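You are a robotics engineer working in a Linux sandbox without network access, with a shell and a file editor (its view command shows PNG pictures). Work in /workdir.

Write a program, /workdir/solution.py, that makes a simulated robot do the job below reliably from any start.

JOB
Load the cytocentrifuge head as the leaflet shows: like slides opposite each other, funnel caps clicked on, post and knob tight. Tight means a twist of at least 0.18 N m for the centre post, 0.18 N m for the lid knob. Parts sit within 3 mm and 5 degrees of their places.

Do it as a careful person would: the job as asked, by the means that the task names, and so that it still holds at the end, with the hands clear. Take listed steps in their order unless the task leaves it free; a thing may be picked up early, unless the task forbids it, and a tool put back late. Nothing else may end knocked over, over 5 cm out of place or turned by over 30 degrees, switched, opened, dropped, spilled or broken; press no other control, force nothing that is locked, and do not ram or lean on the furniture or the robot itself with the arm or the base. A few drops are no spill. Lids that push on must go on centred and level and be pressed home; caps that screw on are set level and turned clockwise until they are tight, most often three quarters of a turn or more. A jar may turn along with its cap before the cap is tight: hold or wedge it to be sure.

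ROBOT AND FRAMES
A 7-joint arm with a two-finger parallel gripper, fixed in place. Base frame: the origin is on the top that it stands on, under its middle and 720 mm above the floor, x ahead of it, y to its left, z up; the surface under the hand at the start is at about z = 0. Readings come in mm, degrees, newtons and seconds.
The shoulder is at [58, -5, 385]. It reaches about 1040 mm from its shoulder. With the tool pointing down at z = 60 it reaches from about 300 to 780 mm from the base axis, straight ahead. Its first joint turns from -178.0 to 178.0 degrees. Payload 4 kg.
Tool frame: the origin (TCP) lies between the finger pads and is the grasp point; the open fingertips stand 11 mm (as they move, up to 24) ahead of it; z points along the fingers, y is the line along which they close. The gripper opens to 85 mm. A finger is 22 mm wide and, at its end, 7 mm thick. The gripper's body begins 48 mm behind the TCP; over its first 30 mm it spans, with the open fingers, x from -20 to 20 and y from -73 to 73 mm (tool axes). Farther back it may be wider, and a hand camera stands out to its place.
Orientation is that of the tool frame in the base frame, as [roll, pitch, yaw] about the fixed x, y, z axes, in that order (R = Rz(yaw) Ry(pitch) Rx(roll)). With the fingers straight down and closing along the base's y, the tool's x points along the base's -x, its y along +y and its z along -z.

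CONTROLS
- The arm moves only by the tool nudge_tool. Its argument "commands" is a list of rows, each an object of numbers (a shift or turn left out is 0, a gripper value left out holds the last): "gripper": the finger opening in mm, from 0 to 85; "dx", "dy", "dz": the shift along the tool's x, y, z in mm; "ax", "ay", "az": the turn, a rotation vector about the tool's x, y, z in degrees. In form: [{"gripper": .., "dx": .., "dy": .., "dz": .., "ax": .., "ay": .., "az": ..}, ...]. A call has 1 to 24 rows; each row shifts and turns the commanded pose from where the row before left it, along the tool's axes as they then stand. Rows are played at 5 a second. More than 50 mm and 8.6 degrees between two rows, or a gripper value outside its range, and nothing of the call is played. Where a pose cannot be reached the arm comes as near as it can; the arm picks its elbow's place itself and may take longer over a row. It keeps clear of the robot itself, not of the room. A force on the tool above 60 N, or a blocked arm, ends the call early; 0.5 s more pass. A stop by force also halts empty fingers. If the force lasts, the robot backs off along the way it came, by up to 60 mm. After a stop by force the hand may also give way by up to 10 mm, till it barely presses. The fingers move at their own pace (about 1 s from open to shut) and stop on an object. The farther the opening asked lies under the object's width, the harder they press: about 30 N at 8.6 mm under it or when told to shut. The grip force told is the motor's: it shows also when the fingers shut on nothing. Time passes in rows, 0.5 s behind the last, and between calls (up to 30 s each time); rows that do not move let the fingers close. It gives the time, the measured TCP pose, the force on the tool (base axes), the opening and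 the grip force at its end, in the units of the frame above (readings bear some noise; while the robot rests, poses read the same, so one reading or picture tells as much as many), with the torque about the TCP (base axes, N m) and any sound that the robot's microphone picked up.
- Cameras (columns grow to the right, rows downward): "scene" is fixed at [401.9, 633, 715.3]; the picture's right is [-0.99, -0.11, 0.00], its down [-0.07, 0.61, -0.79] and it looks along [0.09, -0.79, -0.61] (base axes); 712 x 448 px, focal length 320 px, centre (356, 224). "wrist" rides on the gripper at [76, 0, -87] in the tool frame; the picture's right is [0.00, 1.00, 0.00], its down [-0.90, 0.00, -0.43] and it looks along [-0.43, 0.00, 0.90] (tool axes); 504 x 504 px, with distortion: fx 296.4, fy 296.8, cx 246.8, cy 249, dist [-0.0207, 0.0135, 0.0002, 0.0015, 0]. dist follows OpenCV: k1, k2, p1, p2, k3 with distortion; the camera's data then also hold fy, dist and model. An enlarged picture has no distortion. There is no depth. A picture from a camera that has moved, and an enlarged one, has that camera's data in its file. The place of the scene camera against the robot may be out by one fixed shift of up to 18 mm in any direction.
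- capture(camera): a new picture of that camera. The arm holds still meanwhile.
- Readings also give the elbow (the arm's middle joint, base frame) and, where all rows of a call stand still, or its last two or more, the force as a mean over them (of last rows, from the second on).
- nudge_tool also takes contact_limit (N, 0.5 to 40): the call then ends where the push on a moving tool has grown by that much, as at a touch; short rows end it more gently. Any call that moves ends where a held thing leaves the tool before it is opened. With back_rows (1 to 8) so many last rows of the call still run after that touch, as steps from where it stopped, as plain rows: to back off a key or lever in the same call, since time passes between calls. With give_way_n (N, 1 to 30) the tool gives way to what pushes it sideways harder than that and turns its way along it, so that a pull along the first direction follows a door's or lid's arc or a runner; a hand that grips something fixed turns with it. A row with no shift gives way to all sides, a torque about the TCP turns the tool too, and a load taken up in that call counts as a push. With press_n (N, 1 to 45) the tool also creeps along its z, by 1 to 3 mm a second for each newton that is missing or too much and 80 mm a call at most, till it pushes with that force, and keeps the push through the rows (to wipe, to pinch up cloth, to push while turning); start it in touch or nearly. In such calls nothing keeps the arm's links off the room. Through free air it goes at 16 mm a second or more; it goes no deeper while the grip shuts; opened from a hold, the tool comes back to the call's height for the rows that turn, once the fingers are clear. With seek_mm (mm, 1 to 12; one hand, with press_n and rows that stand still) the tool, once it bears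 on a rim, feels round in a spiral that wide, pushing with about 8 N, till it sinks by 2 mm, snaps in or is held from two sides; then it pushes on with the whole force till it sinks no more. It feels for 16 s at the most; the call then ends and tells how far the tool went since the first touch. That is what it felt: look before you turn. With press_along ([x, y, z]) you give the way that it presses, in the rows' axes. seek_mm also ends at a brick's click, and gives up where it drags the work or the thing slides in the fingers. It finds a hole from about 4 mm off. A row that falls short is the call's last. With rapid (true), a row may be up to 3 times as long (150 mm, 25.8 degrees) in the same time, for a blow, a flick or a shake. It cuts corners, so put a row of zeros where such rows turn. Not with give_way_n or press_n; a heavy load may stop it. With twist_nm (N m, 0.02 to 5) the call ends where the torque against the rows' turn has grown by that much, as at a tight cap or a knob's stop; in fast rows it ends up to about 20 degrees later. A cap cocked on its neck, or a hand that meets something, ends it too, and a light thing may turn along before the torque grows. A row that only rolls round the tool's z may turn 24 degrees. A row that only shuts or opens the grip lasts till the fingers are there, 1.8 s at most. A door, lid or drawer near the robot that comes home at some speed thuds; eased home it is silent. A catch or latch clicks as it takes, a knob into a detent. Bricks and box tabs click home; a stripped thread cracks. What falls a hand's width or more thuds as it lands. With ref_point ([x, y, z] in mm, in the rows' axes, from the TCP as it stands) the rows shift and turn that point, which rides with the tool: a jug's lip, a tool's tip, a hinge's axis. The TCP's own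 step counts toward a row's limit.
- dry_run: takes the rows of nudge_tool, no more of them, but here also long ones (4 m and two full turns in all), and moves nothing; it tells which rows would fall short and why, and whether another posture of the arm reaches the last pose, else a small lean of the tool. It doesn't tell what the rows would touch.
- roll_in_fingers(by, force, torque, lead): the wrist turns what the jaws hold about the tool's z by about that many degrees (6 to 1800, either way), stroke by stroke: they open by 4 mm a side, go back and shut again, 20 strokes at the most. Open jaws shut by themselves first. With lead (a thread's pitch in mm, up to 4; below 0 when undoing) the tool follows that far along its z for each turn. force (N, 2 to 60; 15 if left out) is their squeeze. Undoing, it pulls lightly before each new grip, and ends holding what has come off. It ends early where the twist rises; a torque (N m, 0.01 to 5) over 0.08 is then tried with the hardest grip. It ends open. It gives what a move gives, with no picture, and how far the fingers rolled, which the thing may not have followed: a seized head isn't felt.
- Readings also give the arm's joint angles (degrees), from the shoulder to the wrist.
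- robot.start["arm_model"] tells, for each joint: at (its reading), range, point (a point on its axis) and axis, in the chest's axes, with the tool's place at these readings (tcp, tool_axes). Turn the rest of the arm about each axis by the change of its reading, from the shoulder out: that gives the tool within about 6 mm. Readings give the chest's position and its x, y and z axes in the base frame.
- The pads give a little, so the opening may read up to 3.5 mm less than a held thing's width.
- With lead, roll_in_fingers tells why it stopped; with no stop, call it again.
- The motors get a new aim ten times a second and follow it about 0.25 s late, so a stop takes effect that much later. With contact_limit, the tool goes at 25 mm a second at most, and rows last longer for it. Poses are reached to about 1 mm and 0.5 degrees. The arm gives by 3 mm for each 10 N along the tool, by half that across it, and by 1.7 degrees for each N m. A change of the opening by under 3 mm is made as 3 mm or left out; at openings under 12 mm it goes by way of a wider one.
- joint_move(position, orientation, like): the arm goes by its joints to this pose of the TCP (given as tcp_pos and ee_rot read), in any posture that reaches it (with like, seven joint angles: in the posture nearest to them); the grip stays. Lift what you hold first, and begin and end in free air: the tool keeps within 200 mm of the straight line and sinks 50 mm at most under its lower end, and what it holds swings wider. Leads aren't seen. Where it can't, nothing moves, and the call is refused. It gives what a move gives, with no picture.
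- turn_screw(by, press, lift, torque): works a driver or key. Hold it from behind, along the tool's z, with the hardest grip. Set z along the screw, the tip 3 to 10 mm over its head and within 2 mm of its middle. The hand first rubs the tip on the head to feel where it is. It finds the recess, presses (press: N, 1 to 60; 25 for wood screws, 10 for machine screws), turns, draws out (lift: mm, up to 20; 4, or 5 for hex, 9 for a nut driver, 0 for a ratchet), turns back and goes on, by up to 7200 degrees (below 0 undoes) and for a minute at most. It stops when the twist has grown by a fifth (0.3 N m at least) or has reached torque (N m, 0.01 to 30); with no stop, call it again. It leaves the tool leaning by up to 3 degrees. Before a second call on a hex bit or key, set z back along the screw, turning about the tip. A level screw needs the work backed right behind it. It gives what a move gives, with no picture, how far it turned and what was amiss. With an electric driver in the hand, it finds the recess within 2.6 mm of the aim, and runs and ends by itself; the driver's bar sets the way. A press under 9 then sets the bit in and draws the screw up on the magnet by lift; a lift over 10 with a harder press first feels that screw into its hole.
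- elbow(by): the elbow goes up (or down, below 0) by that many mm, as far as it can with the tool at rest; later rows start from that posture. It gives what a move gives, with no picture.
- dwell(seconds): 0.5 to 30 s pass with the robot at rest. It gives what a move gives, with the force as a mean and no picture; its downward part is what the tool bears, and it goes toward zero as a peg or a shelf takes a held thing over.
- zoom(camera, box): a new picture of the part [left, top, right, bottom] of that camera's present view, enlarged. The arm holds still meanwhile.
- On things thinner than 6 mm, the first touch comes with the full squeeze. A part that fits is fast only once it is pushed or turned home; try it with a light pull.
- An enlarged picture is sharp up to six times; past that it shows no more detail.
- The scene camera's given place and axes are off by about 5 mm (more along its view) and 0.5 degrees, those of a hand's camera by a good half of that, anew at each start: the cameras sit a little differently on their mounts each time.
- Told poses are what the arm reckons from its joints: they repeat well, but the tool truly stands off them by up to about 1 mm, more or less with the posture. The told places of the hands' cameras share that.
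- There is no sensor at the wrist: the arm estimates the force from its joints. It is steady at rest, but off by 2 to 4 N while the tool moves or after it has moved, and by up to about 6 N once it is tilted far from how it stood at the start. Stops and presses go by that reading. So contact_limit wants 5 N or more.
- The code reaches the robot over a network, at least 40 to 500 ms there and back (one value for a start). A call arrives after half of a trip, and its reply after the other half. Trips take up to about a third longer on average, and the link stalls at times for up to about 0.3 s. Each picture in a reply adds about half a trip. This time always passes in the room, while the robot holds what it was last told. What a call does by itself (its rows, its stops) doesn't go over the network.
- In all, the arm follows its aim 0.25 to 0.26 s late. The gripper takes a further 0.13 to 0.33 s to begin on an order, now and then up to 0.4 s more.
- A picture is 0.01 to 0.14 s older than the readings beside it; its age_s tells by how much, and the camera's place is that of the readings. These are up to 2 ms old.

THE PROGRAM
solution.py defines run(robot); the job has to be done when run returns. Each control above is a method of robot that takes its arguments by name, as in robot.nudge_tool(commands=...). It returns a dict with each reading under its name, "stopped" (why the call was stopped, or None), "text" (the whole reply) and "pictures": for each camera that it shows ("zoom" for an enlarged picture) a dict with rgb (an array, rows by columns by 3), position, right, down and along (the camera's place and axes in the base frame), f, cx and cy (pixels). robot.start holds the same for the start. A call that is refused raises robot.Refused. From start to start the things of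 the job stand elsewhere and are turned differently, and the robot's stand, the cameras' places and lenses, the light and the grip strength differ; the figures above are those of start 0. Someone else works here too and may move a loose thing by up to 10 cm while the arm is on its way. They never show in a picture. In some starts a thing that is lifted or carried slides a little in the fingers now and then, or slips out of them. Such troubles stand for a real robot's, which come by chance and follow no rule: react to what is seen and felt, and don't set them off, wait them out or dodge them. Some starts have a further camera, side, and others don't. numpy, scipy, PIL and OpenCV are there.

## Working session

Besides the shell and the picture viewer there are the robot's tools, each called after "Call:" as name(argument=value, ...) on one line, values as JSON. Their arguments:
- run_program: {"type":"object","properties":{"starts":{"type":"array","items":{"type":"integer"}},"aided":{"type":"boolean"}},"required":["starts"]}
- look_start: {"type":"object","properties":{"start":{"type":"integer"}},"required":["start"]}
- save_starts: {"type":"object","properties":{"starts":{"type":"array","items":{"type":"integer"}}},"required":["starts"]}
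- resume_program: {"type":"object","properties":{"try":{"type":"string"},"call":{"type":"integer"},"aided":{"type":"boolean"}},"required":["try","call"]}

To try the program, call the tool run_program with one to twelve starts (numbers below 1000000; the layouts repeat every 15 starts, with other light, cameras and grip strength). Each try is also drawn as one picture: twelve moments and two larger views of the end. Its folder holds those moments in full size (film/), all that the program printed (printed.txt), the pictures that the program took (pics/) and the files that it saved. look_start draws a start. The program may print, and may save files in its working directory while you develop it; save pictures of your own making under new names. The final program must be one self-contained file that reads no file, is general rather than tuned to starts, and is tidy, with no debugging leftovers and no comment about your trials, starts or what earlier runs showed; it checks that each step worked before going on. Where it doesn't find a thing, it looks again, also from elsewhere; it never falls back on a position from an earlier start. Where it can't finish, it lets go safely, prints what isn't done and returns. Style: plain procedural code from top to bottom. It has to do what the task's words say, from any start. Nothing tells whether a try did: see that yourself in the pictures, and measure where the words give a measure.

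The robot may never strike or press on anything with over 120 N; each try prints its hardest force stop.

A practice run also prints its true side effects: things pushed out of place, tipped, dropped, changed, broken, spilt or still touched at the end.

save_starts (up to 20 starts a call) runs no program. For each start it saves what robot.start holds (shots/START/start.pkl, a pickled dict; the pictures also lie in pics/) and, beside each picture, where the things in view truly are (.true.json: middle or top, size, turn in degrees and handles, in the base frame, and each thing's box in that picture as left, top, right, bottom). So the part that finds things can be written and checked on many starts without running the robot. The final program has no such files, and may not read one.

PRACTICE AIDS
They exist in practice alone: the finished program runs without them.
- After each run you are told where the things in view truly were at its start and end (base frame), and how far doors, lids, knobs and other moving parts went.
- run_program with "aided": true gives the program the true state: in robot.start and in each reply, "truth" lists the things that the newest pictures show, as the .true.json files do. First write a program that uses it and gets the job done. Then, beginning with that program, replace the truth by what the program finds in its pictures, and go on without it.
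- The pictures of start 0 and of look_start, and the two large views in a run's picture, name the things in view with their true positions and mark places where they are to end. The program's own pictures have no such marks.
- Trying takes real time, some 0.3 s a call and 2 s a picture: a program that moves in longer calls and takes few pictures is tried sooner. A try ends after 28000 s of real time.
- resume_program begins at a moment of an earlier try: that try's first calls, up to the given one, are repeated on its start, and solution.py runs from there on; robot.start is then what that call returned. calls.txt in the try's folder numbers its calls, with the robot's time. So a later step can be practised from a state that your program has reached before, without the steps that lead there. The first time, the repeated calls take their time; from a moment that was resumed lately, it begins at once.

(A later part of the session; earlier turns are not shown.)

Call:
run_program(starts=[45,46,48,49,51,52,53,55,56,57])

```text
start 45: the program ran to its end; ended at 1206 s after 450 calls; force stops 0; side effects: none; picture: runs/028_start45/film.png
truly, at the start (base frame, mm): rotor bowl middle [550.0, -19.0, 26.0], turned 136.0 degrees; carrier plate middle [312.0, 75.0, 16.0], turned 135.0 degrees; slide clip middle [489.0, 166.0, 33.0], turned 135.0 degrees; cell slide middle [445.0, 123.0, 42.0], turned 135.0 degrees; sample funnel middle [899.0, -206.0, 37.0], turned 139.0 degrees; slide clip middle [440.0, 216.0, 33.0], turned 135.0 degrees; cell slide middle [347.0, 222.0, 42.0], turned 135.0 degrees; sample funnel middle [846.0, -160.0, 37.0], turned 139.0 degrees; slide clip middle [391.0, 266.0, 33.0], turned 135.0 degrees; cell slide middle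 [396.0, 172.0, 42.0], turned 135.0 degrees; sample funnel middle [793.0, -114.0, 37.0], turned 139.0 degrees; slide clip middle [342.0, 315.0, 33.0], turned 135.0 degrees; cell slide middle [298.0, 272.0, 42.0], turned 135.0 degrees; sample funnel middle [740.0, -68.0, 37.0], turned 139.0 degrees; rotor lid middle [729.0, -302.0, 52.0], turned 139.0 degrees; funnel cap middle [677.0, -125.0, 10.0], turned 139.0 degrees
truly, at the end (base frame, mm): rotor bowl middle [550.0, -19.0, 26.0], turned 136.0 degrees; carrier plate middle [551.0, -19.0, 24.0], turned 137.0 degrees; slide clip middle [500.0, 30.0, 47.0], turned 47.0 degrees; cell slide middle [605.0, -70.0, 62.0], turned -133.0 degrees; sample funnel middle [512.0, 19.0, 57.0], turned 47.0 degrees; slide clip middle [503.0, -70.0, 47.0], turned 136.0 degrees; cell slide middle [603.0, 35.0, 62.0], turned -43.0 degrees; sample funnel middle [589.0, 20.0, 57.0], turned -43.0 degrees; slide clip middle [599.0, 32.0, 47.0], turned -43.0 degrees; cell slide middle [497.0, 32.0, 62.0], turned 47.0 degrees; sample funnel middle [591.0, -56.0, 57.0], turned -133.0 degrees; slide clip middle [602.0, -67.0, 47.0], turned -133.0 degrees; cell slide middle [500.0, -72.0, 62.0], turned 136.0 degrees; sample funnel middle [514.0, -59.0, 57.0], turned 136.0 degrees; rotor lid middle [551.0, -19.0, 80.0], turned 170.0 degrees; funnel cap middle [516.0, 15.0, 87.0], turned 104.0 degrees
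the head is loaded
real 2399 s

start 46: the program ran to its end; ended at 3310 s after 2185 calls; force stops 0; side effects: none; picture: runs/028_start46/film.png
truly, at the start (base frame, mm): rotor bowl middle [556.0, -9.0, 26.0], turned 140.0 degrees; carrier plate middle [357.0, 124.0, 16.0], turned 136.0 degrees; slide clip middle [532.0, 218.0, 33.0], turned 136.0 degrees; cell slide middle [489.0, 174.0, 42.0], turned 136.0 degrees; sample funnel middle [934.0, -197.0, 37.0], turned 132.0 degrees; slide clip middle [482.0, 267.0, 33.0], turned 136.0 degrees; cell slide middle [389.0, 271.0, 42.0], turned 136.0 degrees; sample funnel middle [887.0, -145.0, 37.0], turned 132.0 degrees; slide clip middle [432.0, 316.0, 33.0], turned 136.0 degrees; cell slide middle [439.0, 223.0, 42.0], turned 136.0 degrees; sample funnel middle [840.0, -93.0, 37.0], turned 132.0 degrees; slide clip middle [382.0, 365.0, 33.0], turned 136.0 degrees; cell slide middle [339.0, 320.0, 42.0], turned 136.0 degrees; sample funnel middle [793.0, -42.0, 37.0], turned 132.0 degrees; rotor lid middle [754.0, -273.0, 52.0], turned 132.0 degrees; funnel cap middle [724.0, -91.0, 10.0], turned 132.0 degrees
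truly, at the end (base frame, mm): rotor bowl middle [556.0, -9.0, 26.0], turned 140.0 degrees; carrier plate middle [557.0, -9.0, 24.0], turned 140.0 degrees; slide clip middle [503.0, 36.0, 47.0], turned 50.0 degrees; cell slide middle [509.0, -66.0, 62.0], turned 139.0 degrees; sample funnel middle [516.0, 26.0, 57.0], turned 50.0 degrees; slide clip middle [512.0, -63.0, 47.0], turned 140.0 degrees; cell slide middle [614.0, -57.0, 62.0], turned -129.0 degrees; sample funnel middle [776.0, 30.0, 11.0], turned -118.0 degrees; slide clip middle [602.0, 45.0, 47.0], turned -40.0 degrees; cell slide middle [605.0, 47.0, 62.0], turned -40.0 degrees; sample funnel middle [592.0, 32.0, 57.0], turned -40.0 degrees; slide clip middle [611.0, -54.0, 47.0], turned -130.0 degrees; cell slide middle [500.0, 39.0, 62.0], turned 49.0 degrees; sample funnel middle [599.0, -44.0, 57.0], turned -130.0 degrees; rotor lid middle [754.0, -273.0, 52.0], turned 132.0 degrees; funnel cap middle [724.0, -91.0, 10.0], turned 132.0 degrees
the funnel has slipped out of the fingers
the arm did not get to [ 904. -177.  129.]: fell short
the arm did not get to [ 904. -177.  129.]: fell short
the arm did not get to [ 904. -179.  129.]: fell short
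the arm did not get to [ 279. -424.  135.]: fell short
a funnel is not to be found
a funnel is not to be found
a funnel is not to be found
a funnel is not to be found
a funnel is not to be found
a funnel is not to be found
a funnel is not to be found
a funnel is not to be found
a funnel is not to be found
a funnel could not be put in
not done: funnels, caps, lid, knob
real 5355 s

start 48: the program ran to its end; ended at 1109 s after 469 calls; force stops 0; side effects: none; picture: runs/028_start48/film.png
truly, at the start (base frame, mm): rotor bowl middle [581.0, 13.0, 26.0], turned 136.0 degrees; carrier plate middle [353.0, 131.0, 16.0], turned 131.0 degrees; slide clip middle [535.0, 211.0, 33.0], turned 131.0 degrees; cell slide middle [488.0, 170.0, 42.0], turned 131.0 degrees; sample funnel middle [937.0, -160.0, 37.0], turned 137.0 degrees; slide clip middle [489.0, 264.0, 33.0], turned 131.0 degrees; cell slide middle [396.0, 275.0, 42.0], turned 131.0 degrees; sample funnel middle [886.0, -112.0, 37.0], turned 137.0 degrees; slide clip middle [442.0, 316.0, 33.0], turned 131.0 degrees; cell slide middle [442.0, 223.0, 42.0], turned 131.0 degrees; sample funnel middle [834.0, -65.0, 37.0], turned 137.0 degrees; slide clip middle [396.0, 369.0, 33.0], turned 131.0 degrees; cell slide middle [349.0, 328.0, 42.0], turned 131.0 degrees; sample funnel middle [783.0, -18.0, 37.0], turned 137.0 degrees; rotor lid middle [765.0, -251.0, 52.0], turned 137.0 degrees; funnel cap middle [718.0, -73.0, 10.0], turned 137.0 degrees
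truly, at the end (base frame, mm): rotor bowl middle [581.0, 13.0, 26.0], turned 136.0 degrees; carrier plate middle [581.0, 14.0, 24.0], turned 135.0 degrees; slide clip middle [532.0, -37.0, 47.0], turned 135.0 degrees; cell slide middle [635.0, -39.0, 62.0], turned -135.0 degrees; sample funnel middle [544.0, -26.0, 57.0], turned 135.0 degrees; slide clip middle [532.0, 63.0, 47.0], turned 46.0 degrees; cell slide middle [530.0, -40.0, 62.0], turned 135.0 degrees; sample funnel middle [543.0, 52.0, 57.0], turned 46.0 degrees; slide clip middle [631.0, 63.0, 47.0], turned -45.0 degrees; cell slide middle [529.0, 67.0, 62.0], turned 46.0 degrees; sample funnel middle [620.0, 52.0, 57.0], turned -45.0 degrees; slide clip middle [631.0, -36.0, 47.0], turned -135.0 degrees; cell slide middle [633.0, 66.0, 62.0], turned -45.0 degrees; sample funnel middle [620.0, -25.0, 57.0], turned -135.0 degrees; rotor lid middle [581.0, 13.0, 80.0], turned 162.0 degrees; funnel cap middle [548.0, -22.0, 87.0], turned -178.0 degrees
the head is loaded
real 2228 s

start 49: the program ran to its end; ended at 1240 s after 459 calls; force stops 0; side effects: none; picture: runs/028_start49/film.png
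truly, at the start (base frame, mm): rotor bowl middle [450.0, -27.0, 26.0], turned 40.0 degrees; carrier plate middle [580.0, 177.0, 16.0], turned 45.0 degrees; slide clip middle [672.0, 0.0, 33.0], turned 45.0 degrees; cell slide middle [628.0, 44.0, 42.0], turned 45.0 degrees; sample funnel middle [288.0, -411.0, 37.0], turned 44.0 degrees; slide clip middle [721.0, 49.0, 33.0], turned 45.0 degrees; cell slide middle [727.0, 143.0, 42.0], turned 45.0 degrees; sample funnel middle [338.0, -362.0, 37.0], turned 44.0 degrees; slide clip middle [771.0, 99.0, 33.0], turned 45.0 degrees; cell slide middle [677.0, 93.0, 42.0], turned 45.0 degrees; sample funnel middle [388.0, -313.0, 37.0], turned 44.0 degrees; slide clip middle [820.0, 148.0, 33.0], turned 45.0 degrees; cell slide middle [776.0, 192.0, 42.0], turned 45.0 degrees; sample funnel middle [438.0, -264.0, 37.0], turned 44.0 degrees; rotor lid middle [205.0, -234.0, 52.0], turned 44.0 degrees; funnel cap middle [386.0, -197.0, 10.0], turned 44.0 degrees
truly, at the end (base frame, mm): rotor bowl middle [506.0, -109.0, 26.0], turned 40.0 degrees; carrier plate middle [507.0, -109.0, 24.0], turned 40.0 degrees; slide clip middle [552.0, -163.0, 47.0], turned -140.0 degrees; cell slide middle [564.0, -60.0, 62.0], turned -50.0 degrees; sample funnel middle [543.0, -150.0, 57.0], turned -140.0 degrees; slide clip middle [561.0, -64.0, 47.0], turned -50.0 degrees; cell slide middle [459.0, -52.0, 62.0], turned 40.0 degrees; sample funnel middle [466.0, -144.0, 57.0], turned 130.0 degrees; slide clip middle [453.0, -154.0, 47.0], turned 130.0 degrees; cell slide middle [451.0, -157.0, 62.0], turned 130.0 degrees; sample funnel middle [472.0, -67.0, 57.0], turned 40.0 degrees; slide clip middle [462.0, -55.0, 47.0],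 turned 40.0 degrees; cell slide middle [555.0, -165.0, 62.0], turned -140.0 degrees; sample funnel middle [549.0, -74.0, 57.0], turned -50.0 degrees; rotor lid middle [507.0, -109.0, 80.0], turned 86.0 degrees; funnel cap middle [476.0, -71.0, 87.0], turned 0.0 degrees
the head is loaded
real 2461 s

start 51: the program ran to its end; ended at 205 s after 125 calls; force stops 0; side effects: none; picture: runs/028_start51/film.png
truly, at the start (base frame, mm): rotor bowl middle [501.0, -57.0, 26.0], turned 135.0 degrees; carrier plate middle [282.0, 56.0, 16.0], turned 133.0 degrees; slide clip middle [462.0, 142.0, 33.0], turned 133.0 degrees; cell slide middle [416.0, 99.0, 42.0], turned 133.0 degrees; sample funnel middle [879.0, -302.0, 37.0], turned 128.0 degrees; slide clip middle [414.0, 193.0, 33.0], turned 133.0 degrees; cell slide middle [321.0, 202.0, 42.0], turned 133.0 degrees; sample funnel middle [836.0, -247.0, 37.0], turned 128.0 degrees; slide clip middle [366.0, 244.0, 33.0], turned 133.0 degrees; cell slide middle [369.0, 151.0, 42.0], turned 133.0 degrees; sample funnel middle [792.0, -192.0, 37.0], turned 128.0 degrees; slide clip middle [319.0, 295.0, 33.0], turned 133.0 degrees; cell slide middle [273.0, 253.0, 42.0], turned 133.0 degrees; sample funnel middle [749.0, -137.0, 37.0], turned 128.0 degrees; rotor lid middle [694.0, -365.0, 52.0], turned 128.0 degrees; funnel cap middle [676.0, -182.0, 10.0], turned 128.0 degrees
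truly, at the end (base frame, mm): rotor bowl middle [501.0, -57.0, 26.0], turned 135.0 degrees; carrier plate middle [282.0, 56.0, 16.0], turned 133.0 degrees; slide clip middle [462.0, 142.0, 33.0], turned 133.0 degrees; cell slide middle [416.0, 99.0, 42.0], turned 133.0 degrees; sample funnel middle [879.0, -302.0, 37.0], turned 128.0 degrees; slide clip middle [414.0, 193.0, 33.0], turned 133.0 degrees; cell slide middle [321.0, 202.0, 42.0], turned 133.0 degrees; sample funnel middle [836.0, -247.0, 37.0], turned 128.0 degrees; slide clip middle [366.0, 244.0, 33.0], turned 133.0 degrees; cell slide middle [369.0, 151.0, 42.0], turned 133.0 degrees; sample funnel middle [792.0, -192.0, 37.0], turned 128.0 degrees; slide clip middle [319.0, 295.0, 33.0], turned 133.0 degrees; cell slide middle [273.0, 253.0, 42.0], turned 133.0 degrees; sample funnel middle [749.0, -137.0, 37.0], turned 128.0 degrees; rotor lid middle [694.0, -365.0, 52.0], turned 128.0 degrees; funnel cap middle [676.0, -182.0, 10.0], turned 128.0 degrees
the bowl is not to be found
not done: plate, post, clips, slides, funnels, caps, lid, knob
real 419 s

start 52: the program ran to its end; ended at 2310 s after 1077 calls; force stops 0; side effects: none; picture: runs/028_start52/film.png
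truly, at the start (base frame, mm): rotor bowl middle [559.0, -78.0, 26.0], turned 135.0 degrees; carrier plate middle [357.0, 61.0, 16.0], turned 131.0 degrees; slide clip middle [540.0, 140.0, 33.0], turned 131.0 degrees; cell slide middle [493.0, 99.0, 42.0], turned 131.0 degrees; sample funnel middle [929.0, -252.0, 37.0], turned 138.0 degrees; slide clip middle [494.0, 193.0, 33.0], turned 131.0 degrees; cell slide middle [402.0, 205.0, 42.0], turned 131.0 degrees; sample funnel middle [878.0, -204.0, 37.0], turned 138.0 degrees; slide clip middle [449.0, 246.0, 33.0], turned 131.0 degrees; cell slide middle [447.0, 152.0, 42.0], turned 131.0 degrees; sample funnel middle [826.0, -157.0, 37.0], turned 138.0 degrees; slide clip middle [403.0, 299.0, 33.0], turned 131.0 degrees; cell slide middle [356.0, 258.0, 42.0], turned 131.0 degrees; sample funnel middle [774.0, -110.0, 37.0], turned 138.0 degrees; rotor lid middle [757.0, -344.0, 52.0], turned 138.0 degrees; funnel cap middle [710.0, -166.0, 10.0], turned 138.0 degrees
truly, at the end (base frame, mm): rotor bowl middle [559.0, -78.0, 26.0], turned 135.0 degrees; carrier plate middle [559.0, -78.0, 24.0], turned 135.0 degrees; slide clip middle [510.0, -28.0, 47.0], turned 46.0 degrees; cell slide middle [493.0, 99.0, 42.0], turned 131.0 degrees; sample funnel middle [929.0, -252.0, 37.0], turned 138.0 degrees; slide clip middle [510.0, -127.0, 47.0], turned 135.0 degrees; cell slide middle [402.0, 205.0, 42.0], turned 131.0 degrees; sample funnel middle [878.0, -204.0, 37.0], turned 138.0 degrees; slide clip middle [609.0, -28.0, 47.0], turned -45.0 degrees; cell slide middle [447.0, 152.0, 42.0], turned 131.0 degrees; sample funnel middle [826.0, -157.0, 37.0], turned 138.0 degrees; slide clip middle [386.0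, 287.0, 18.0], turned 126.0 degrees; cell slide middle [356.0, 258.0, 42.0], turned 131.0 degrees; sample funnel middle [774.0, -110.0, 37.0], turned 138.0 degrees; rotor lid middle [757.0, -344.0, 52.0], turned 138.0 degrees; funnel cap middle [710.0, -166.0, 10.0], turned 138.0 degrees
the clip has slipped out of the fingers
the clip does not sit in the fingers as it should
the clip does not sit in the fingers as it should
a clip is not to be found
a clip is not to be found
a clip is not to be found
a clip is not to be found
a clip is not to be found
a clip is not to be found
a clip is not to be found
a clip could not be put in
not done: clips, slides, funnels, caps, lid, knob
real 3702 s

start 53: the program ran to its end; ended at 1192 s after 445 calls; force stops 0; side effects: none; picture: runs/028_start53/film.png
truly, at the start (base frame, mm): rotor bowl middle [547.0, -17.0, 26.0], turned 138.0 degrees; carrier plate middle [323.0, 93.0, 16.0], turned 136.0 degrees; slide clip middle [498.0, 189.0, 33.0], turned 136.0 degrees; cell slide middle [455.0, 144.0, 42.0], turned 136.0 degrees; sample funnel middle [906.0, -217.0, 37.0], turned 136.0 degrees; slide clip middle [448.0, 238.0, 33.0], turned 136.0 degrees; cell slide middle [354.0, 241.0, 42.0], turned 136.0 degrees; sample funnel middle [856.0, -169.0, 37.0], turned 136.0 degrees; slide clip middle [397.0, 286.0, 33.0], turned 136.0 degrees; cell slide middle [405.0, 193.0, 42.0], turned 136.0 degrees; sample funnel middle [806.0, -120.0, 37.0], turned 136.0 degrees; slide clip middle [347.0, 334.0, 33.0], turned 136.0 degrees; cell slide middle [304.0, 290.0, 42.0], turned 136.0 degrees; sample funnel middle [755.0, -71.0, 37.0], turned 136.0 degrees; rotor lid middle [731.0, -304.0, 52.0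], turned 136.0 degrees; funnel cap middle [690.0, -125.0, 10.0], turned 136.0 degrees
truly, at the end (base frame, mm): rotor bowl middle [548.0, -17.0, 26.0], turned 138.0 degrees; carrier plate middle [548.0, -16.0, 24.0], turned 138.0 degrees; slide clip middle [496.0, 31.0, 47.0], turned 48.0 degrees; cell slide middle [498.0, -72.0, 62.0], turned 138.0 degrees; sample funnel middle [508.0, 21.0, 57.0], turned 48.0 degrees; slide clip middle [501.0, -69.0, 47.0], turned 138.0 degrees; cell slide middle [604.0, -66.0, 62.0], turned -132.0 degrees; sample funnel middle [585.0, 24.0, 57.0], turned -42.0 degrees; slide clip middle [595.0, 36.0, 47.0], turned -42.0 degrees; cell slide middle [598.0, 38.0, 62.0], turned -42.0 degrees; sample funnel middle [589.0, -53.0, 57.0], turned -132.0 degrees; slide clip middle [600.0, -63.0, 47.0], turned -132.0 degrees; cell slide middle [493.0, 34.0, 62.0], turned 48.0 degrees; sample funnel middle [512.0, -57.0, 57.0], turned 138.0 degrees; rotor lid middle [548.0, -17.0, 80.0], turned 163.0 degrees; funnel cap middle [512.0, 17.0, 87.0], turned 103.0 degrees
the head is loaded
real 2465 s

start 55: the program ran to its end; ended at 1259 s after 543 calls; force stops 0; side effects: none; picture: runs/028_start55/film.png
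truly, at the start (base frame, mm): rotor bowl middle [518.0, -55.0, 26.0], turned 133.0 degrees; carrier plate middle [318.0, 100.0, 16.0], turned 132.0 degrees; slide clip middle [499.0, 184.0, 33.0], turned 132.0 degrees; cell slide middle [453.0, 142.0, 42.0], turned 132.0 degrees; sample funnel middle [914.0, -230.0, 37.0], turned 136.0 degrees; slide clip middle [452.0, 235.0, 33.0], turned 132.0 degrees; cell slide middle [359.0, 245.0, 42.0], turned 132.0 degrees; sample funnel middle [864.0, -182.0, 37.0], turned 136.0 degrees; slide clip middle [405.0, 287.0, 33.0], turned 132.0 degrees; cell slide middle [406.0, 194.0, 42.0], turned 132.0 degrees; sample funnel middle [814.0, -133.0, 37.0], turned 136.0 degrees; slide clip middle [357.0, 339.0, 33.0], turned 132.0 degrees; cell slide middle [312.0, 297.0, 42.0], turned 132.0 degrees; sample funnel middle [764.0, -84.0, 37.0], turned 136.0 degrees; rotor lid middle [739.0, -317.0, 52.0], turned 136.0 degrees; funnel cap middle [698.0, -138.0, 10.0], turned 136.0 degrees
truly, at the end (base frame, mm): rotor bowl middle [518.0, -55.0, 26.0], turned 133.0 degrees; carrier plate middle [518.0, -55.0, 24.0], turned 133.0 degrees; slide clip middle [471.0, -3.0, 47.0], turned 43.0 degrees; cell slide middle [464.0, -105.0, 62.0], turned 132.0 degrees; sample funnel middle [482.0, -15.0, 57.0], turned 43.0 degrees; slide clip middle [467.0, -103.0, 47.0], turned 132.0 degrees; cell slide middle [468.0, -1.0, 62.0], turned 43.0 degrees; sample funnel middle [479.0, -93.0, 57.0], turned 132.0 degrees; slide clip middle [566.0, -107.0, 47.0], turned -137.0 degrees; cell slide middle [574.0, -5.0, 62.0], turned -47.0 degrees; sample funnel middle [559.0, -19.0, 57.0], turned -47.0 degrees; slide clip middle [570.0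, -8.0, 47.0], turned -47.0 degrees; cell slide middle [569.0, -110.0, 62.0], turned -137.0 degrees; sample funnel middle [556.0, -95.0, 57.0], turned -137.0 degrees; rotor lid middle [519.0, -56.0, 80.0], turned 157.0 degrees; funnel cap middle [486.0, -19.0, 87.0], turned 103.0 degrees
the knob is not where it was
the knob has slipped out of the fingers
the head is loaded
real 2499 s

start 56: the program ran to its end; ended at 1219 s after 502 calls; force stops 0; side effects: none; picture: runs/028_start56/film.png
truly, at the start (base frame, mm): rotor bowl middle [559.0, -7.0, 26.0], turned 135.0 degrees; carrier plate middle [361.0, 118.0, 16.0], turned 138.0 degrees; slide clip middle [533.0, 219.0, 33.0], turned 138.0 degrees; sample funnel middle [958.0, -182.0, 37.0], turned 142.0 degrees; slide clip middle [481.0, 266.0, 33.0], turned 138.0 degrees; cell slide middle [387.0, 267.0, 42.0], turned 138.0 degrees; sample funnel middle [902.0, -140.0, 37.0], turned 142.0 degrees; slide clip middle [429.0, 313.0, 33.0], turned 138.0 degrees; cell slide middle [439.0, 220.0, 42.0], turned 138.0 degrees; sample funnel middle [847.0, -97.0, 37.0], turned 142.0 degrees; slide clip middle [377.0, 360.0, 33.0], turned 138.0 degrees; cell slide middle [335.0, 313.0, 42.0], turned 138.0 degrees; sample funnel middle [791.0, -54.0, 37.0], turned 142.0 degrees; rotor lid middle [794.0, -289.0, 52.0], turned 142.0 degrees; funnel cap middle [732.0, -115.0, 10.0], turned 142.0 degrees; funnel cap middle [697.0, -160.0, 10.0], turned 142.0 degrees
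truly, at the end (base frame, mm): rotor bowl middle [559.0, -7.0, 26.0], turned 135.0 degrees; carrier plate middle [559.0, -7.0, 24.0], turned 135.0 degrees; slide clip middle [510.0, 43.0, 47.0], turned 46.0 degrees; cell slide middle [507.0, -60.0, 62.0], turned 135.0 degrees; sample funnel middle [522.0, -46.0, 57.0], turned 135.0 degrees; slide clip middle [510.0, -57.0, 47.0], turned 135.0 degrees; cell slide middle [612.0, -60.0, 62.0], turned -135.0 degrees; sample funnel middle [521.0, 32.0, 57.0], turned 46.0 degrees; slide clip middle [609.0, 43.0, 47.0], turned -45.0 degrees; cell slide middle [612.0, 46.0, 62.0], turned -45.0 degrees; sample funnel middle [599.0, 31.0, 57.0], turned -45.0 degrees; slide clip middle [609.0, -57.0, 47.0], turned -135.0 degrees; cell slide middle [506.0, 45.0, 62.0], turned 46.0 degrees; sample funnel middle [598.0, -46.0, 57.0], turned -135.0 degrees; rotor lid middle [560.0, -7.0, 80.0], turned 167.0 degrees; funnel cap middle [525.0, 28.0, 87.0], turned 119.0 degrees
the fingers did not close on the cap
the head is loaded
real 2455 s

start 57: the program ran to its end; ended at 2151 s after 1105 calls; force stops 0; side effects: none; picture: runs/028_start57/film.png
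truly, at the start (base frame, mm): rotor bowl middle [523.0, -42.0, 26.0], turned 135.0 degrees; carrier plate middle [303.0, 92.0, 16.0], turned 129.0 degrees; slide clip middle [488.0, 164.0, 33.0], turned 129.0 degrees; cell slide middle [440.0, 125.0, 42.0], turned 129.0 degrees; sample funnel middle [899.0, -249.0, 37.0], turned 129.0 degrees; slide clip middle [445.0, 219.0, 33.0], turned 129.0 degrees; cell slide middle [353.0, 234.0, 42.0], turned 129.0 degrees; sample funnel middle [855.0, -194.0, 37.0], turned 129.0 degrees; slide clip middle [401.0, 273.0, 33.0], turned 129.0 degrees; cell slide middle [396.0, 180.0, 42.0], turned 129.0 degrees; sample funnel middle [811.0, -140.0, 37.0], turned 129.0 degrees; slide clip middle [357.0, 328.0, 33.0], turned 129.0 degrees; cell slide middle [309.0, 289.0, 42.0], turned 129.0 degrees; sample funnel middle [767.0, -85.0, 37.0], turned 129.0 degrees; rotor lid middle [715.0, -314.0, 52.0], turned 129.0 degrees; funnel cap middle [695.0, -131.0, 10.0], turned 129.0 degrees
truly, at the end (base frame, mm): rotor bowl middle [523.0, -42.0, 26.0], turned 135.0 degrees; carrier plate middle [524.0, -42.0, 24.0], turned 135.0 degrees; slide clip middle [474.0, 8.0, 47.0], turned 45.0 degrees; cell slide middle [472.0, -95.0, 62.0], turned 135.0 degrees; sample funnel middle [486.0, -4.0, 57.0], turned 45.0 degrees; slide clip middle [474.0, -92.0, 47.0], turned 135.0 degrees; cell slide middle [471.0, 11.0, 62.0], turned 45.0 degrees; sample funnel middle [563.0, -5.0, 57.0], turned -45.0 degrees; slide clip middle [574.0, -92.0, 47.0], turned -135.0 degrees; cell slide middle [577.0, 10.0, 62.0], turned -45.0 degrees; sample funnel middle [562.0, -81.0, 57.0], turned -135.0 degrees; slide clip middle [574.0, 7.0,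 47.0], turned -45.0 degrees; rotor lid middle [524.0, -42.0, 80.0], turned 158.0 degrees; funnel cap middle [490.0, -8.0, 87.0], turned 89.0 degrees; funnel cap middle [490.0, -77.0, 87.0], turned -165.0 degrees; funnel cap middle [559.0, -8.0, 87.0], turned -162.0 degrees
the knob has slipped out of the fingers
a knob is not to be found
a knob is not to be found
a knob is not to be found
a knob is not to be found
a knob is not to be found
a knob is not to be found
a knob is not to be found
a knob is not to be found
a knob could not be put in
not done: knob
real 3845 s
```

```bash
cd /workdir && for s in 46 52 55 57; do echo == $s; grep -B9 -A3 -m1 -E "PRINT the .* slipped" runs/028_start$s/log.txt | cut -c1-260; done; grep -c . runs/028_start51/log.txt; grep -E "FIT|PRINT|SURVEY" runs/028_start51/log.txt
```

```text
== 46
323   FIT 118 measure_loose funnel 0.89 d [-0.2  0.2  0. ] [0.  0.  0.2] at [ 876.4 -154.5    4. ] y132.4 tilt0.0
323   FIT 119 measure_loose funnel 0.89 d [-6.7 -1.   0. ] [ 0.   0.  20.2] at [ 876.4 -154.5    4. ] y132.3 tilt0.0
323   FIT 120 measure_loose funnel 0.89 d [ 6.4 -0.9  0. ] [  0.    0.  -19.8] at [ 876.4 -154.5    4. ] y132.4 tilt0.0
323 TAKE funnel (np.float64(67.5), -28, 0)
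324 nudge_tool 5 {'contact_limit': 12} t750/1330 [ 889.6 -141.    82.1] F [-0.5  2.2 -0.4] Tz -0.10 op 40.3 0.1 J [  -9   83   36   26  -60   58 -127] 
325 nudge_tool 3  t752/1334 [ 889.6 -141.    82.3] F [-0.3  2.1 -0.1] Tz -0.11 op 20.5 39.2 J [  -9   83   36   26  -60   58 -127] 
326 nudge_tool 4  t754/1336 [ 889.4 -141.1   96.4] F [-1.   2.5 -0.2] Tz -0.16 op 20.5 40.1 J [  -9   82   36   26  -60   58 -127] 
327 nudge_tool 4  t755/1339 [ 889.6 -141.6  117.7] F [-0.7  2.1 -0.4] Tz -0.17 op 20.5 39.6 J [  -9   80   37   26  -59   60 -128] 
328 nudge_tool 16  t757/1344 [797.3 -38.9 250.8] F [-1.   1.5  0.3] Tz -0.07 op 0.0 28.8 J [   9   54   40   66  -59   54 -119] stopped in row 10: the held thing left the tool; the commanded pose is now the measured one heard: thud
328 PRINT the funnel has slipped out of the fingers
329 nudge_tool 24  t763/1349 [ 628.1 -335.2  335.3] F [ 0.4  1.  -0.4] Tz -0.06 op 0.0 28.3 J [-11  40  35  71 -26  56   9] 
330 nudge_tool 4  t764/1351 [ 620.4 -349.7  335.5] F [-2.1  1.2 -0.7] Tz 0.02 op 0.0 28.3 J [-15  38  32  74 -27  52  18] 
333 nudge_tool 13  t767/1356 [720.1   0.1 333.1] F [0.2 1.6 0. ] Tz -0.14 op 0.0 27.5 J [ 13  37  24  74 -20  51  14] 
== 52
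123   FIT 34 measure_loose clip 0.88 d [-0.8  0.6  0. ] [0.  0.  1.7] at [448.7 245.5   4. ] y130.7 tilt0.0
123   FIT 35 measure_loose clip 0.56 d [0.6 0.3 0. ] [ 0.  0. -2.] at [449.2 246.2   4. ] y-53.0 tilt0.0
123 TAKE clip (-90, 0, 0)
124 nudge_tool 5 {'contact_limit': 12} t382/756 [448.6 245.5  61. ] F [ 1.1 -0.3 -0.4] Tz -0.08 op 51.9 0.0 J [ 28  51  -6 104  10  26   0] 
125 nudge_tool 3  t384/760 [448.7 245.6  61.2] F [ 1.1 -0.2 -0.3] Tz -0.09 op 33.9 37.9 J [ 28  51  -6 104  10  26   0] 
126 nudge_tool 4  t385/763 [448.8 245.6  75.1] F [ 1.3  0.  -1.6] Tz -0.09 op 33.9 38.4 J [ 28  49  -7 104  10  28   0] 
127 nudge_tool 4  t387/766 [449.  245.7  96.2] F [ 1.2 -0.5 -0.9] Tz -0.22 op 33.9 37.2 J [ 27  46  -7 104  10  31   0] 
128 nudge_tool 24  t392/777 [586.8   8.4 228. ] F [ 1.5 -0.5 -1. ] Tz -0.11 op 33.9 38.3 J [ 19  41  30  86 -23  59 -94] 
129 nudge_tool 6  t394/780 [608.3 -28.2 222.2] F [ 1.6 -0.9  0.4] Tz -0.03 op 0.0 1.6 J [  17   45   36   82  -28   62 -111] stopped in row 5: the held thing left the tool; the commanded pose is now the measured one heard: thud
129 PRINT the clip has slipped out of the fingers
130 nudge_tool 22  t399/787 [ 620.1 -350.4  335.4] F [ 1.5 -0.8 -0.9] Tz -0.01 op 0.0 30.3 J [-26  36  11  73  -9  49   6] 
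133 nudge_tool 13  t403/792 [720.    0.6 334.2] F [ 1.8 -1.  -1.2] Tz -0.07 op 0.0 30.3 J [ 1 36  3 73 -3 49  2] 
136 nudge_tool 13  t407/796 [619.9 350.3 334.4] F [ 1.9 -1.1 -0.5] Tz 0.08 op 0.0 30.1 J [29 36 -5 73  4 49 -3] 
== 55
481 THINGS knob[242. 151.] y-6 0.93;
482 nudge_tool 14  t1071/1993 [245.6 153.7  89.7] F [0.  0.  0.8] Tz 0.09 op 52.4 0.0 J [ 41  39   2 142 -14   4  14] 
483   FIT 169 measure_loose knob 1.00 d [-0.1  0.5  0. ] [0. 0. 0.] at [241.6 151.6   4. ] y-6.0 tilt0.0
483 TAKE knob (45, -4, 0)
484 nudge_tool 5 {'contact_limit': 12} t1074/1999 [243.3 152.3  35. ] F [-1.9 -0.8  2.1] Tz 0.07 op 52.4 0.1 J [ 38  51  -2 141 -14  -8  13] 
485 nudge_tool 3  t1077/2003 [243.3 152.2  35.1] F [-1.8 -1.1  2.4] Tz 0.07 op 34.1 38.6 J [ 38  51  -2 141 -14  -8  13] 
486 nudge_tool 5  t1078/2007 [244.2 153.4  48.9] F [-1.4 -0.1 -0.1] Tz -0.03 op 34.1 38.8 J [ 38  48  -2 141 -14  -5  13] 
487 nudge_tool 4  t1080/2010 [244.7 154.2  69.9] F [-2.2 -0.3  0.3] Tz -0.05 op 34.1 38.7 J [ 40  43   0 142 -14  -1  13] 
488 nudge_tool 20  t1082/2015 [334.8  85.7 201.3] F [-2.8 -1.6  2.1] Tz 0.10 op 0.0 22.3 J [ 33  21  19 129 -10  35  20] stopped in row 9: the held thing left the tool; the commanded pose is now the measured one heard: thud
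488 PRINT the knob has slipped out of the fingers
489 nudge_tool 14  t1086/2021 [196.5 376.  334.1] F [-3.1  0.6  2.8] Tz 0.10 op 0.0 22.9 J [69 24 -2 91  1 75 -1] 
492 nudge_tool 11  t1089/2026 [423.6 169.7 335.7] F [-3.4 -0.5  1.4] Tz 0.01 op 0.0 23.3 J [37 24 17 91 -6 76  7] 
495 nudge_tool 12  t1093/2033 [ 431.9 -149.4  335.3] F [-1.1 -0.6  0.4] Tz 0.03 op 0.0 22.9 J [  2  26  35  92 -13  77  14] 
== 57
441 SNAP lid real 2006s
442 nudge_tool 15  t1064/2010 [243.4 236.4  88.4] F [0.5 0.6 0.1] Tz -0.09 op 52.5 0.0 J [ 51  39  -1 135   9   6  -9] 
443   FIT 161 measure_loose knob 0.91 d [-0.2  0.6  0. ] [0. 0. 0.] at [244.2 238.5   4. ] y6.0 tilt0.0
443 TAKE knob (45, 0, 0)
444 nudge_tool 5 {'contact_limit': 12} t1068/2016 [244.  237.9  34.1] F [-0.9  0.  -0.3] Tz -0.08 op 52.5 0.0 J [ 53  50   1 134   8  -4  -9] 
445 nudge_tool 3  t1070/2019 [244.1 238.   34.3] F [-0.7 -0.1  0.2] Tz -0.08 op 33.2 31.1 J [ 53  50   1 134   8  -4  -9] 
446 nudge_tool 4  t1071/2022 [244.3 238.2  47.7] F [-0.5  0.6 -0.7] Tz -0.18 op 33.2 31.0 J [ 52  47   0 134   8  -2  -9] 
447 nudge_tool 4  t1073/2025 [244.5 237.4  68.9] F [-0.3 -0.1 -1.4] Tz -0.19 op 33.2 30.8 J [ 52  43   0 135   8   2  -9] 
448 nudge_tool 22  t1075/2031 [336.9 146.  201.3] F [-0.4  1.8 -1.3] Tz -0.13 op 0.0 16.6 J [ 26  21  -2 128   1  31   5] stopped in row 10: the held thing left the tool; the commanded pose is now the measured one heard: thud
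448 PRINT the knob has slipped out of the fingers
449 nudge_tool 19  t1080/2038 [ 620.  -349.7  334.7] F [-0.9  0.9 -1.3] Tz 0.01 op 0.0 22.5 J [-18  37  25  74 -22  51  15] 
452 nudge_tool 13  t1084/2047 [720.7   0.1 335.6] F [-0.9 -0.1  1. ] Tz -0.03 op 0.0 22.5 J [ 10  36  18  74 -15  50  10] 
455 nudge_tool 13  t1088/2055 [619.7 349.5 335.6] F [-1.4  0.8  1. ] Tz 0.02 op 0.0 22.3 J [38 36 10 74 -8 49  6] 
52
28 SURVEY 0
58 SURVEY 1
60   FIT 0 calibrate bowl 0.42 d [ 0.9  0.1 -2.5] [ 0.   0.  -5.4] at [500.5 -57.8  -2.5] y28.9 tilt0.0
94 SURVEY 0
124 SURVEY 1
124 PRINT the bowl is not to be found
125 PRINT not done: plate, post, clips, slides, funnels, caps, lid, knob
```

```bash
cd /workdir && grep -l "slipped" runs/*/printed.txt | while read f; do echo $f; grep -h slipped $f | sort | uniq -c; done; ls -d runs/* | wc -l
```

```text
runs/015_start6/printed.txt
      1 the clip has slipped out of the fingers
runs/016_start2/printed.txt
      1 the funnel has slipped out of the fingers
runs/028_start46/printed.txt
      1 the funnel has slipped out of the fingers
runs/028_start52/printed.txt
      1 the clip has slipped out of the fingers
runs/028_start55/printed.txt
      1 the knob has slipped out of the fingers
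runs/028_start57/printed.txt
      1 the knob has slipped out of the fingers
71
```

```bash
cd /workdir && wc -l src/* && cat src/a_head.py src/b_shapes.py
```

```text
   80 src/a_head.py
  130 src/b_shapes.py
  207 src/c_vision.py
  209 src/d_motion.py
  177 src/e_finding.py
  108 src/f_planning.py
  340 src/g_handling.py
  169 src/h_job.py
   18 src/i_run.py
 1438 total
"""Loads the cytocentrifuge head in the leaflet's order: carrier plate, centre post, clips, slides,
funnels, caps, lid, knob.

Each part is found by matching an edge model to pictures of the hand camera, is measured again in
the fingers, and is lowered into its measured seat with a limit on the force. Lengths are in mm,
angles in degrees, and a pose is a 4 x 4 matrix.
"""
import itertools
import math
from types import SimpleNamespace

import cv2
import numpy as np
from scipy.ndimage import gaussian_filter1d
from scipy.optimize import least_squares
from scipy.spatial import ConvexHull
from scipy.spatial.transform import Rotation

UP = np.array([0.0, 0.0, 1.0])


class Trouble(Exception):
    """A step that could not be done."""


# ---------------------------------------------------------------- poses

def turn(vector):
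    return Rotation.from_rotvec(np.asarray(vector, float), degrees=True).as_matrix()


def rotvec(rot):
    return Rotation.from_matrix(rot[:3, :3]).as_rotvec(degrees=True)


def pose(place=(0, 0, 0), rot=None):
    result = np.eye(4)
    result[:3, 3] = place
    if rot is not None:
        result[:3, :3] = rot[:3, :3]
    return result


def upright(place, yaw=0.0):
    return pose(place, turn([0, 0, yaw]))


def shifted(frame, by):
    return pose(frame[:3, 3] + by, frame)


def inverse(frame):
    return pose(-frame[:3, :3].T @ frame[:3, 3], frame[:3, :3].T)


def apply(frame, points):
    return np.asarray(points, float) @ frame[:3, :3].T + frame[:3, 3]


def heading(yaw):
    return np.array([math.cos(math.radians(yaw)), math.sin(math.radians(yaw)), 0.0])


def bearing(vector):
    return math.degrees(math.atan2(vector[1], vector[0]))


def yaw_of(frame):
    return bearing(frame[:3, 0])


def wrap(angle, period=360.0):
    return (angle + period / 2) % period - period / 2


def apart(a, b):
    """Level distance between two poses."""
    return float(np.linalg.norm(a[:2, 3] - b[:2, 3]))


# ---------------------------------------------------------------- edge models
# A shape has straight edges, rings (x, y, z, radius), drums (x, y, z0, radius0, z1, radius1) whose
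# outline depends on the view, and convex solids that hide what lies behind them.

def shape(lines=(), rings=(), drums=(), solids=()):
    return SimpleNamespace(lines=list(lines), rings=list(rings), drums=list(drums), solids=list(solids))


def joined(*shapes):
    return shape(*(sum((getattr(s, key) for s in shapes), []) for key in ("lines", "rings", "drums", "solids")))


def planes_of(corners):
    return np.unique(ConvexHull(corners).equations.round(5), axis=0)


def block(corners):
    corners = np.array(corners, float)
    planes = planes_of(corners)
    on = np.abs(corners @ planes[:, :3].T + planes[:, 3]) < 0.01
    lines = [corners[[i, j]] for i in range(len(corners)) for j in range(i) if (on[i] & on[j]).sum() >= 2]
    return shape(lines, solids=[planes])


def box(xs, ys, zs):
    return block([(x, y, z) for x in xs for y in ys for z in zs])


def wall_along_x(xs, section):
    return block([(x, y, z) for x in xs for y, z in section])


def wall_along_y(ys, section):
    return block([(x, y, z) for y in ys for x, z in section])


def drum(z0, r0, z1, r1, y=0.0, rims=(True, True)):
    ends = ((z0, r0), (z1, r1))
    corners = [np.array([0, y, z]) + r * heading(a) for z, r in ends for a in range(0, 360, 20)]
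    rings = [(0, y, z, r) for (z, r), sharp in zip(ends, rims) if sharp]
    return shape(rings=rings, drums=[(0, y, z0, r0, z1, r1)], solids=[planes_of(corners)])


def moved_solids(solids, frame):
    back = inverse(frame)
    return [planes @ back for planes in solids]


def moved(model, frame):
    """The shape in another upright frame."""
    rings = [(*apply(frame, ring[:3]), ring[3]) for ring in model.rings]
    drums = [(*apply(frame, (x, y, z0)), r0, z1 + frame[2, 3], r1) for x, y, z0, r0, z1, r1 in model.drums]
    return shape([apply(frame, line) for line in model.lines], rings, drums, moved_solids(model.solids, frame))


def with_twin(model):
    """The shape and its mirror image in x."""
    flip = np.diag([-1.0, 1.0, 1.0, 1.0])
    return joined(model, moved(model, flip))


def edgeless(model):
    """The shape without its edges: it only hides things."""
    return shape(solids=model.solids)


def polygon(*corners):
    return shape([np.array([corners[i - 1], corner], float) for i, corner in enumerate(corners)])


def points_of(model, step=7.0):
    """Points all along a shape's edges."""
    circles = model.rings + [(x, y, z, r) for x, y, z0, r0, z1, r1 in model.drums
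                             for z, r in np.linspace((z0, r0), (z1, r1), int((z1 - z0) / step) + 2)]
    return np.concatenate([np.linspace(a, b, int(np.linalg.norm(b - a) / step) + 2) for a, b in model.lines]
                          + [[(x, y, z) + r * heading(a) for a in range(0, 360, 20)] for x, y, z, r in circles])


# Every part has its origin at the middle of its foot. Clip, slide and funnel have y towards their back.
HUB = joined(block([(x * h, y * h, z) for h, z in ((8, 12), (8, 29), (6, 33)) for x in (-1, 1) for y in (-1, 1)]),
             drum(33, 4, 50.5, 4, rims=(False, False)), shape(rings=[(0, 0, 52, 3)]))
RIM = shape(rings=[(0, 0, 40.5, 100.4), (0, 0, 40.5, 97.9), (0, 0, 32.5, 89.8)])
BOWL = joined(HUB, RIM)
BOWL_WALL = joined(*[moved(box((-14, 14), (90, 101), (0, 41)), upright((0, 0, 0), a)) for a in range(0, 360, 15)])
POCKET_WALL = np.array([(0, 0), (3, 0), (3, 12), (1.5, 12), (0, 9.5)])
POCKET = joined(with_twin(wall_along_y((-11.4, 11.4), POCKET_WALL + (17.4, 0))),
                *[wall_along_x((-17.4, 17.4), (POCKET_WALL + (8.4, 0)) * (s, 1)) for s in (-1, 1)])
POCKETS = [upright(70 * heading(a + 90) + 6 * UP, a) for a in (0, 90, 180, 270)]
PLATE = joined(drum(0, 86, 6, 86, rims=(False, True)), drum(6, 23.7, 24, 23.7, rims=(False, True)),
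               polygon((8.3, 8.3, 24), (-8.3, 8.3, 24), (-8.3, -8.3, 24), (8.3, -8.3, 24)),
               *[moved(POCKET, seat) for seat in POCKETS])
POST = joined(drum(0, 13.9, 6, 13.9), drum(6, 11.9, 36, 11.9, rims=(False, False)),
              drum(38, 12.8, 62, 12.8, rims=(False, False)), drum(62, 11.8, 69, 11.8, rims=(False, True)),
              drum(69, 3.85, 103.5, 3.85, rims=(False, False)), shape(rings=[(0, 0, 25, 12), (0, 0, 105.3, 3)]))
RIB = wall_along_x((10, 13.5), [(0.6, 0), (3.1, 0), (3.1, 48), (2.1, 52), (1.6, 52), (0.6, 48)])
CLIP = joined(wall_along_x((-17, 17), [(5, 0), (8, 0), (8, 58), (6.8, 58), (5, 54)]),
              with_twin(wall_along_y((-8, 5), [(13.6, 0), (17, 0), (17, 52), (15.4, 52), (13.6, 48)])),
              with_twin(wall_along_x((9, 13.6), [(-8, 0), (-3.7, 0), (-3.7, 48), (-5.6, 52), (-8, 52)])),
              box((-13.6, 13.6), (-8, 5), (0, 6)), edgeless(with_twin(RIB)))
SLIDE = joined(box((-13, 13), (-0.6, 0.6), (0, 76)),
               shape([np.array([(-13, y, 56), (13, y, 56)]) for y in (-0.6, 0.6)]))
CUP_Y = -19.0
FILTER_CARD = polygon((12.5, 1.9, 0.6), (-12.5, 1.9, 0.6), (-12.5, 1.9, 53.1), (12.5, 1.9, 53.1))
FUNNEL = joined(box((-13, 13), (-1.8, 1.75), (0, 53.9)), FILTER_CARD, edgeless(box((-5, 5), (CUP_Y, -1.9), (16, 26))),
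                drum(14.5, 5.5, 49.6, 10.95, CUP_Y, (False, False)), drum(49.6, 10.95, 66, 10.95, CUP_Y, (False, True)),
                shape(rings=[(0, CUP_Y, 66, 8.9)]))
FUNNEL_HOLDER = joined(with_twin(box((14.2, 16.6), (-5.1, 5.1), (0, 12.85))), drum(0, 4.75, 13.3, 4.75, CUP_Y),
                       *[box((-14.2, 14.2), (s * 2.75, s * 5.1), (0, 12.85)) for s in (-1, 1)])
CAP = joined(drum(0, 13.8, 10.5, 13.8, rims=(True, False)), shape(rings=[(0, 0, 11.6, 13.4)]))
KNOB = joined(drum(5.5, 17, 20.5, 17, rims=(True, False)), shape(rings=[(0, 0, 21.7, 16.7)]))
LID_GRIP = joined(drum(77, 19, 95, 19), shape(rings=[(0, 0, 95, 4.7)]))
LID = joined(LID_GRIP, shape(rings=[(0, 0, 8, 96), (0, 0, 12, 96.3)]))
PEDESTAL = joined(box((-150, 130), (-135, 215), (75, 106)), moved(drum(0, 55, 400, 55), pose((60, 0, 0))))
CAMERA_HOUSING = box((40, 108), (-18, 18), (-125, -81))


def fingertip(opening):
    """How far the fingertips stand ahead of the TCP."""
    return 24 - 13 * (min(opening, 85) / 85) ** 2.4


def hand_shape(opening):
    tip, gap = fingertip(opening), opening / 2
    pad = box((gap, gap + 7), (-11, 11), (tip - 38, tip))
    link = wall_along_y((-15, 15), [(gap + 7, tip - 13), (gap + 17, tip - 18), (gap + 2, tip - 40),
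                                    (60 + gap / 3, -48), (12, -60)])
    fingers = moved(with_twin(joined(pad, link)), upright((0, 0, 0), 90))
    return joined(fingers, box((-20, 20), (-70, 70), (-78, -48)), box((-66, 40), (-40, 40), (-150, -78)))
```

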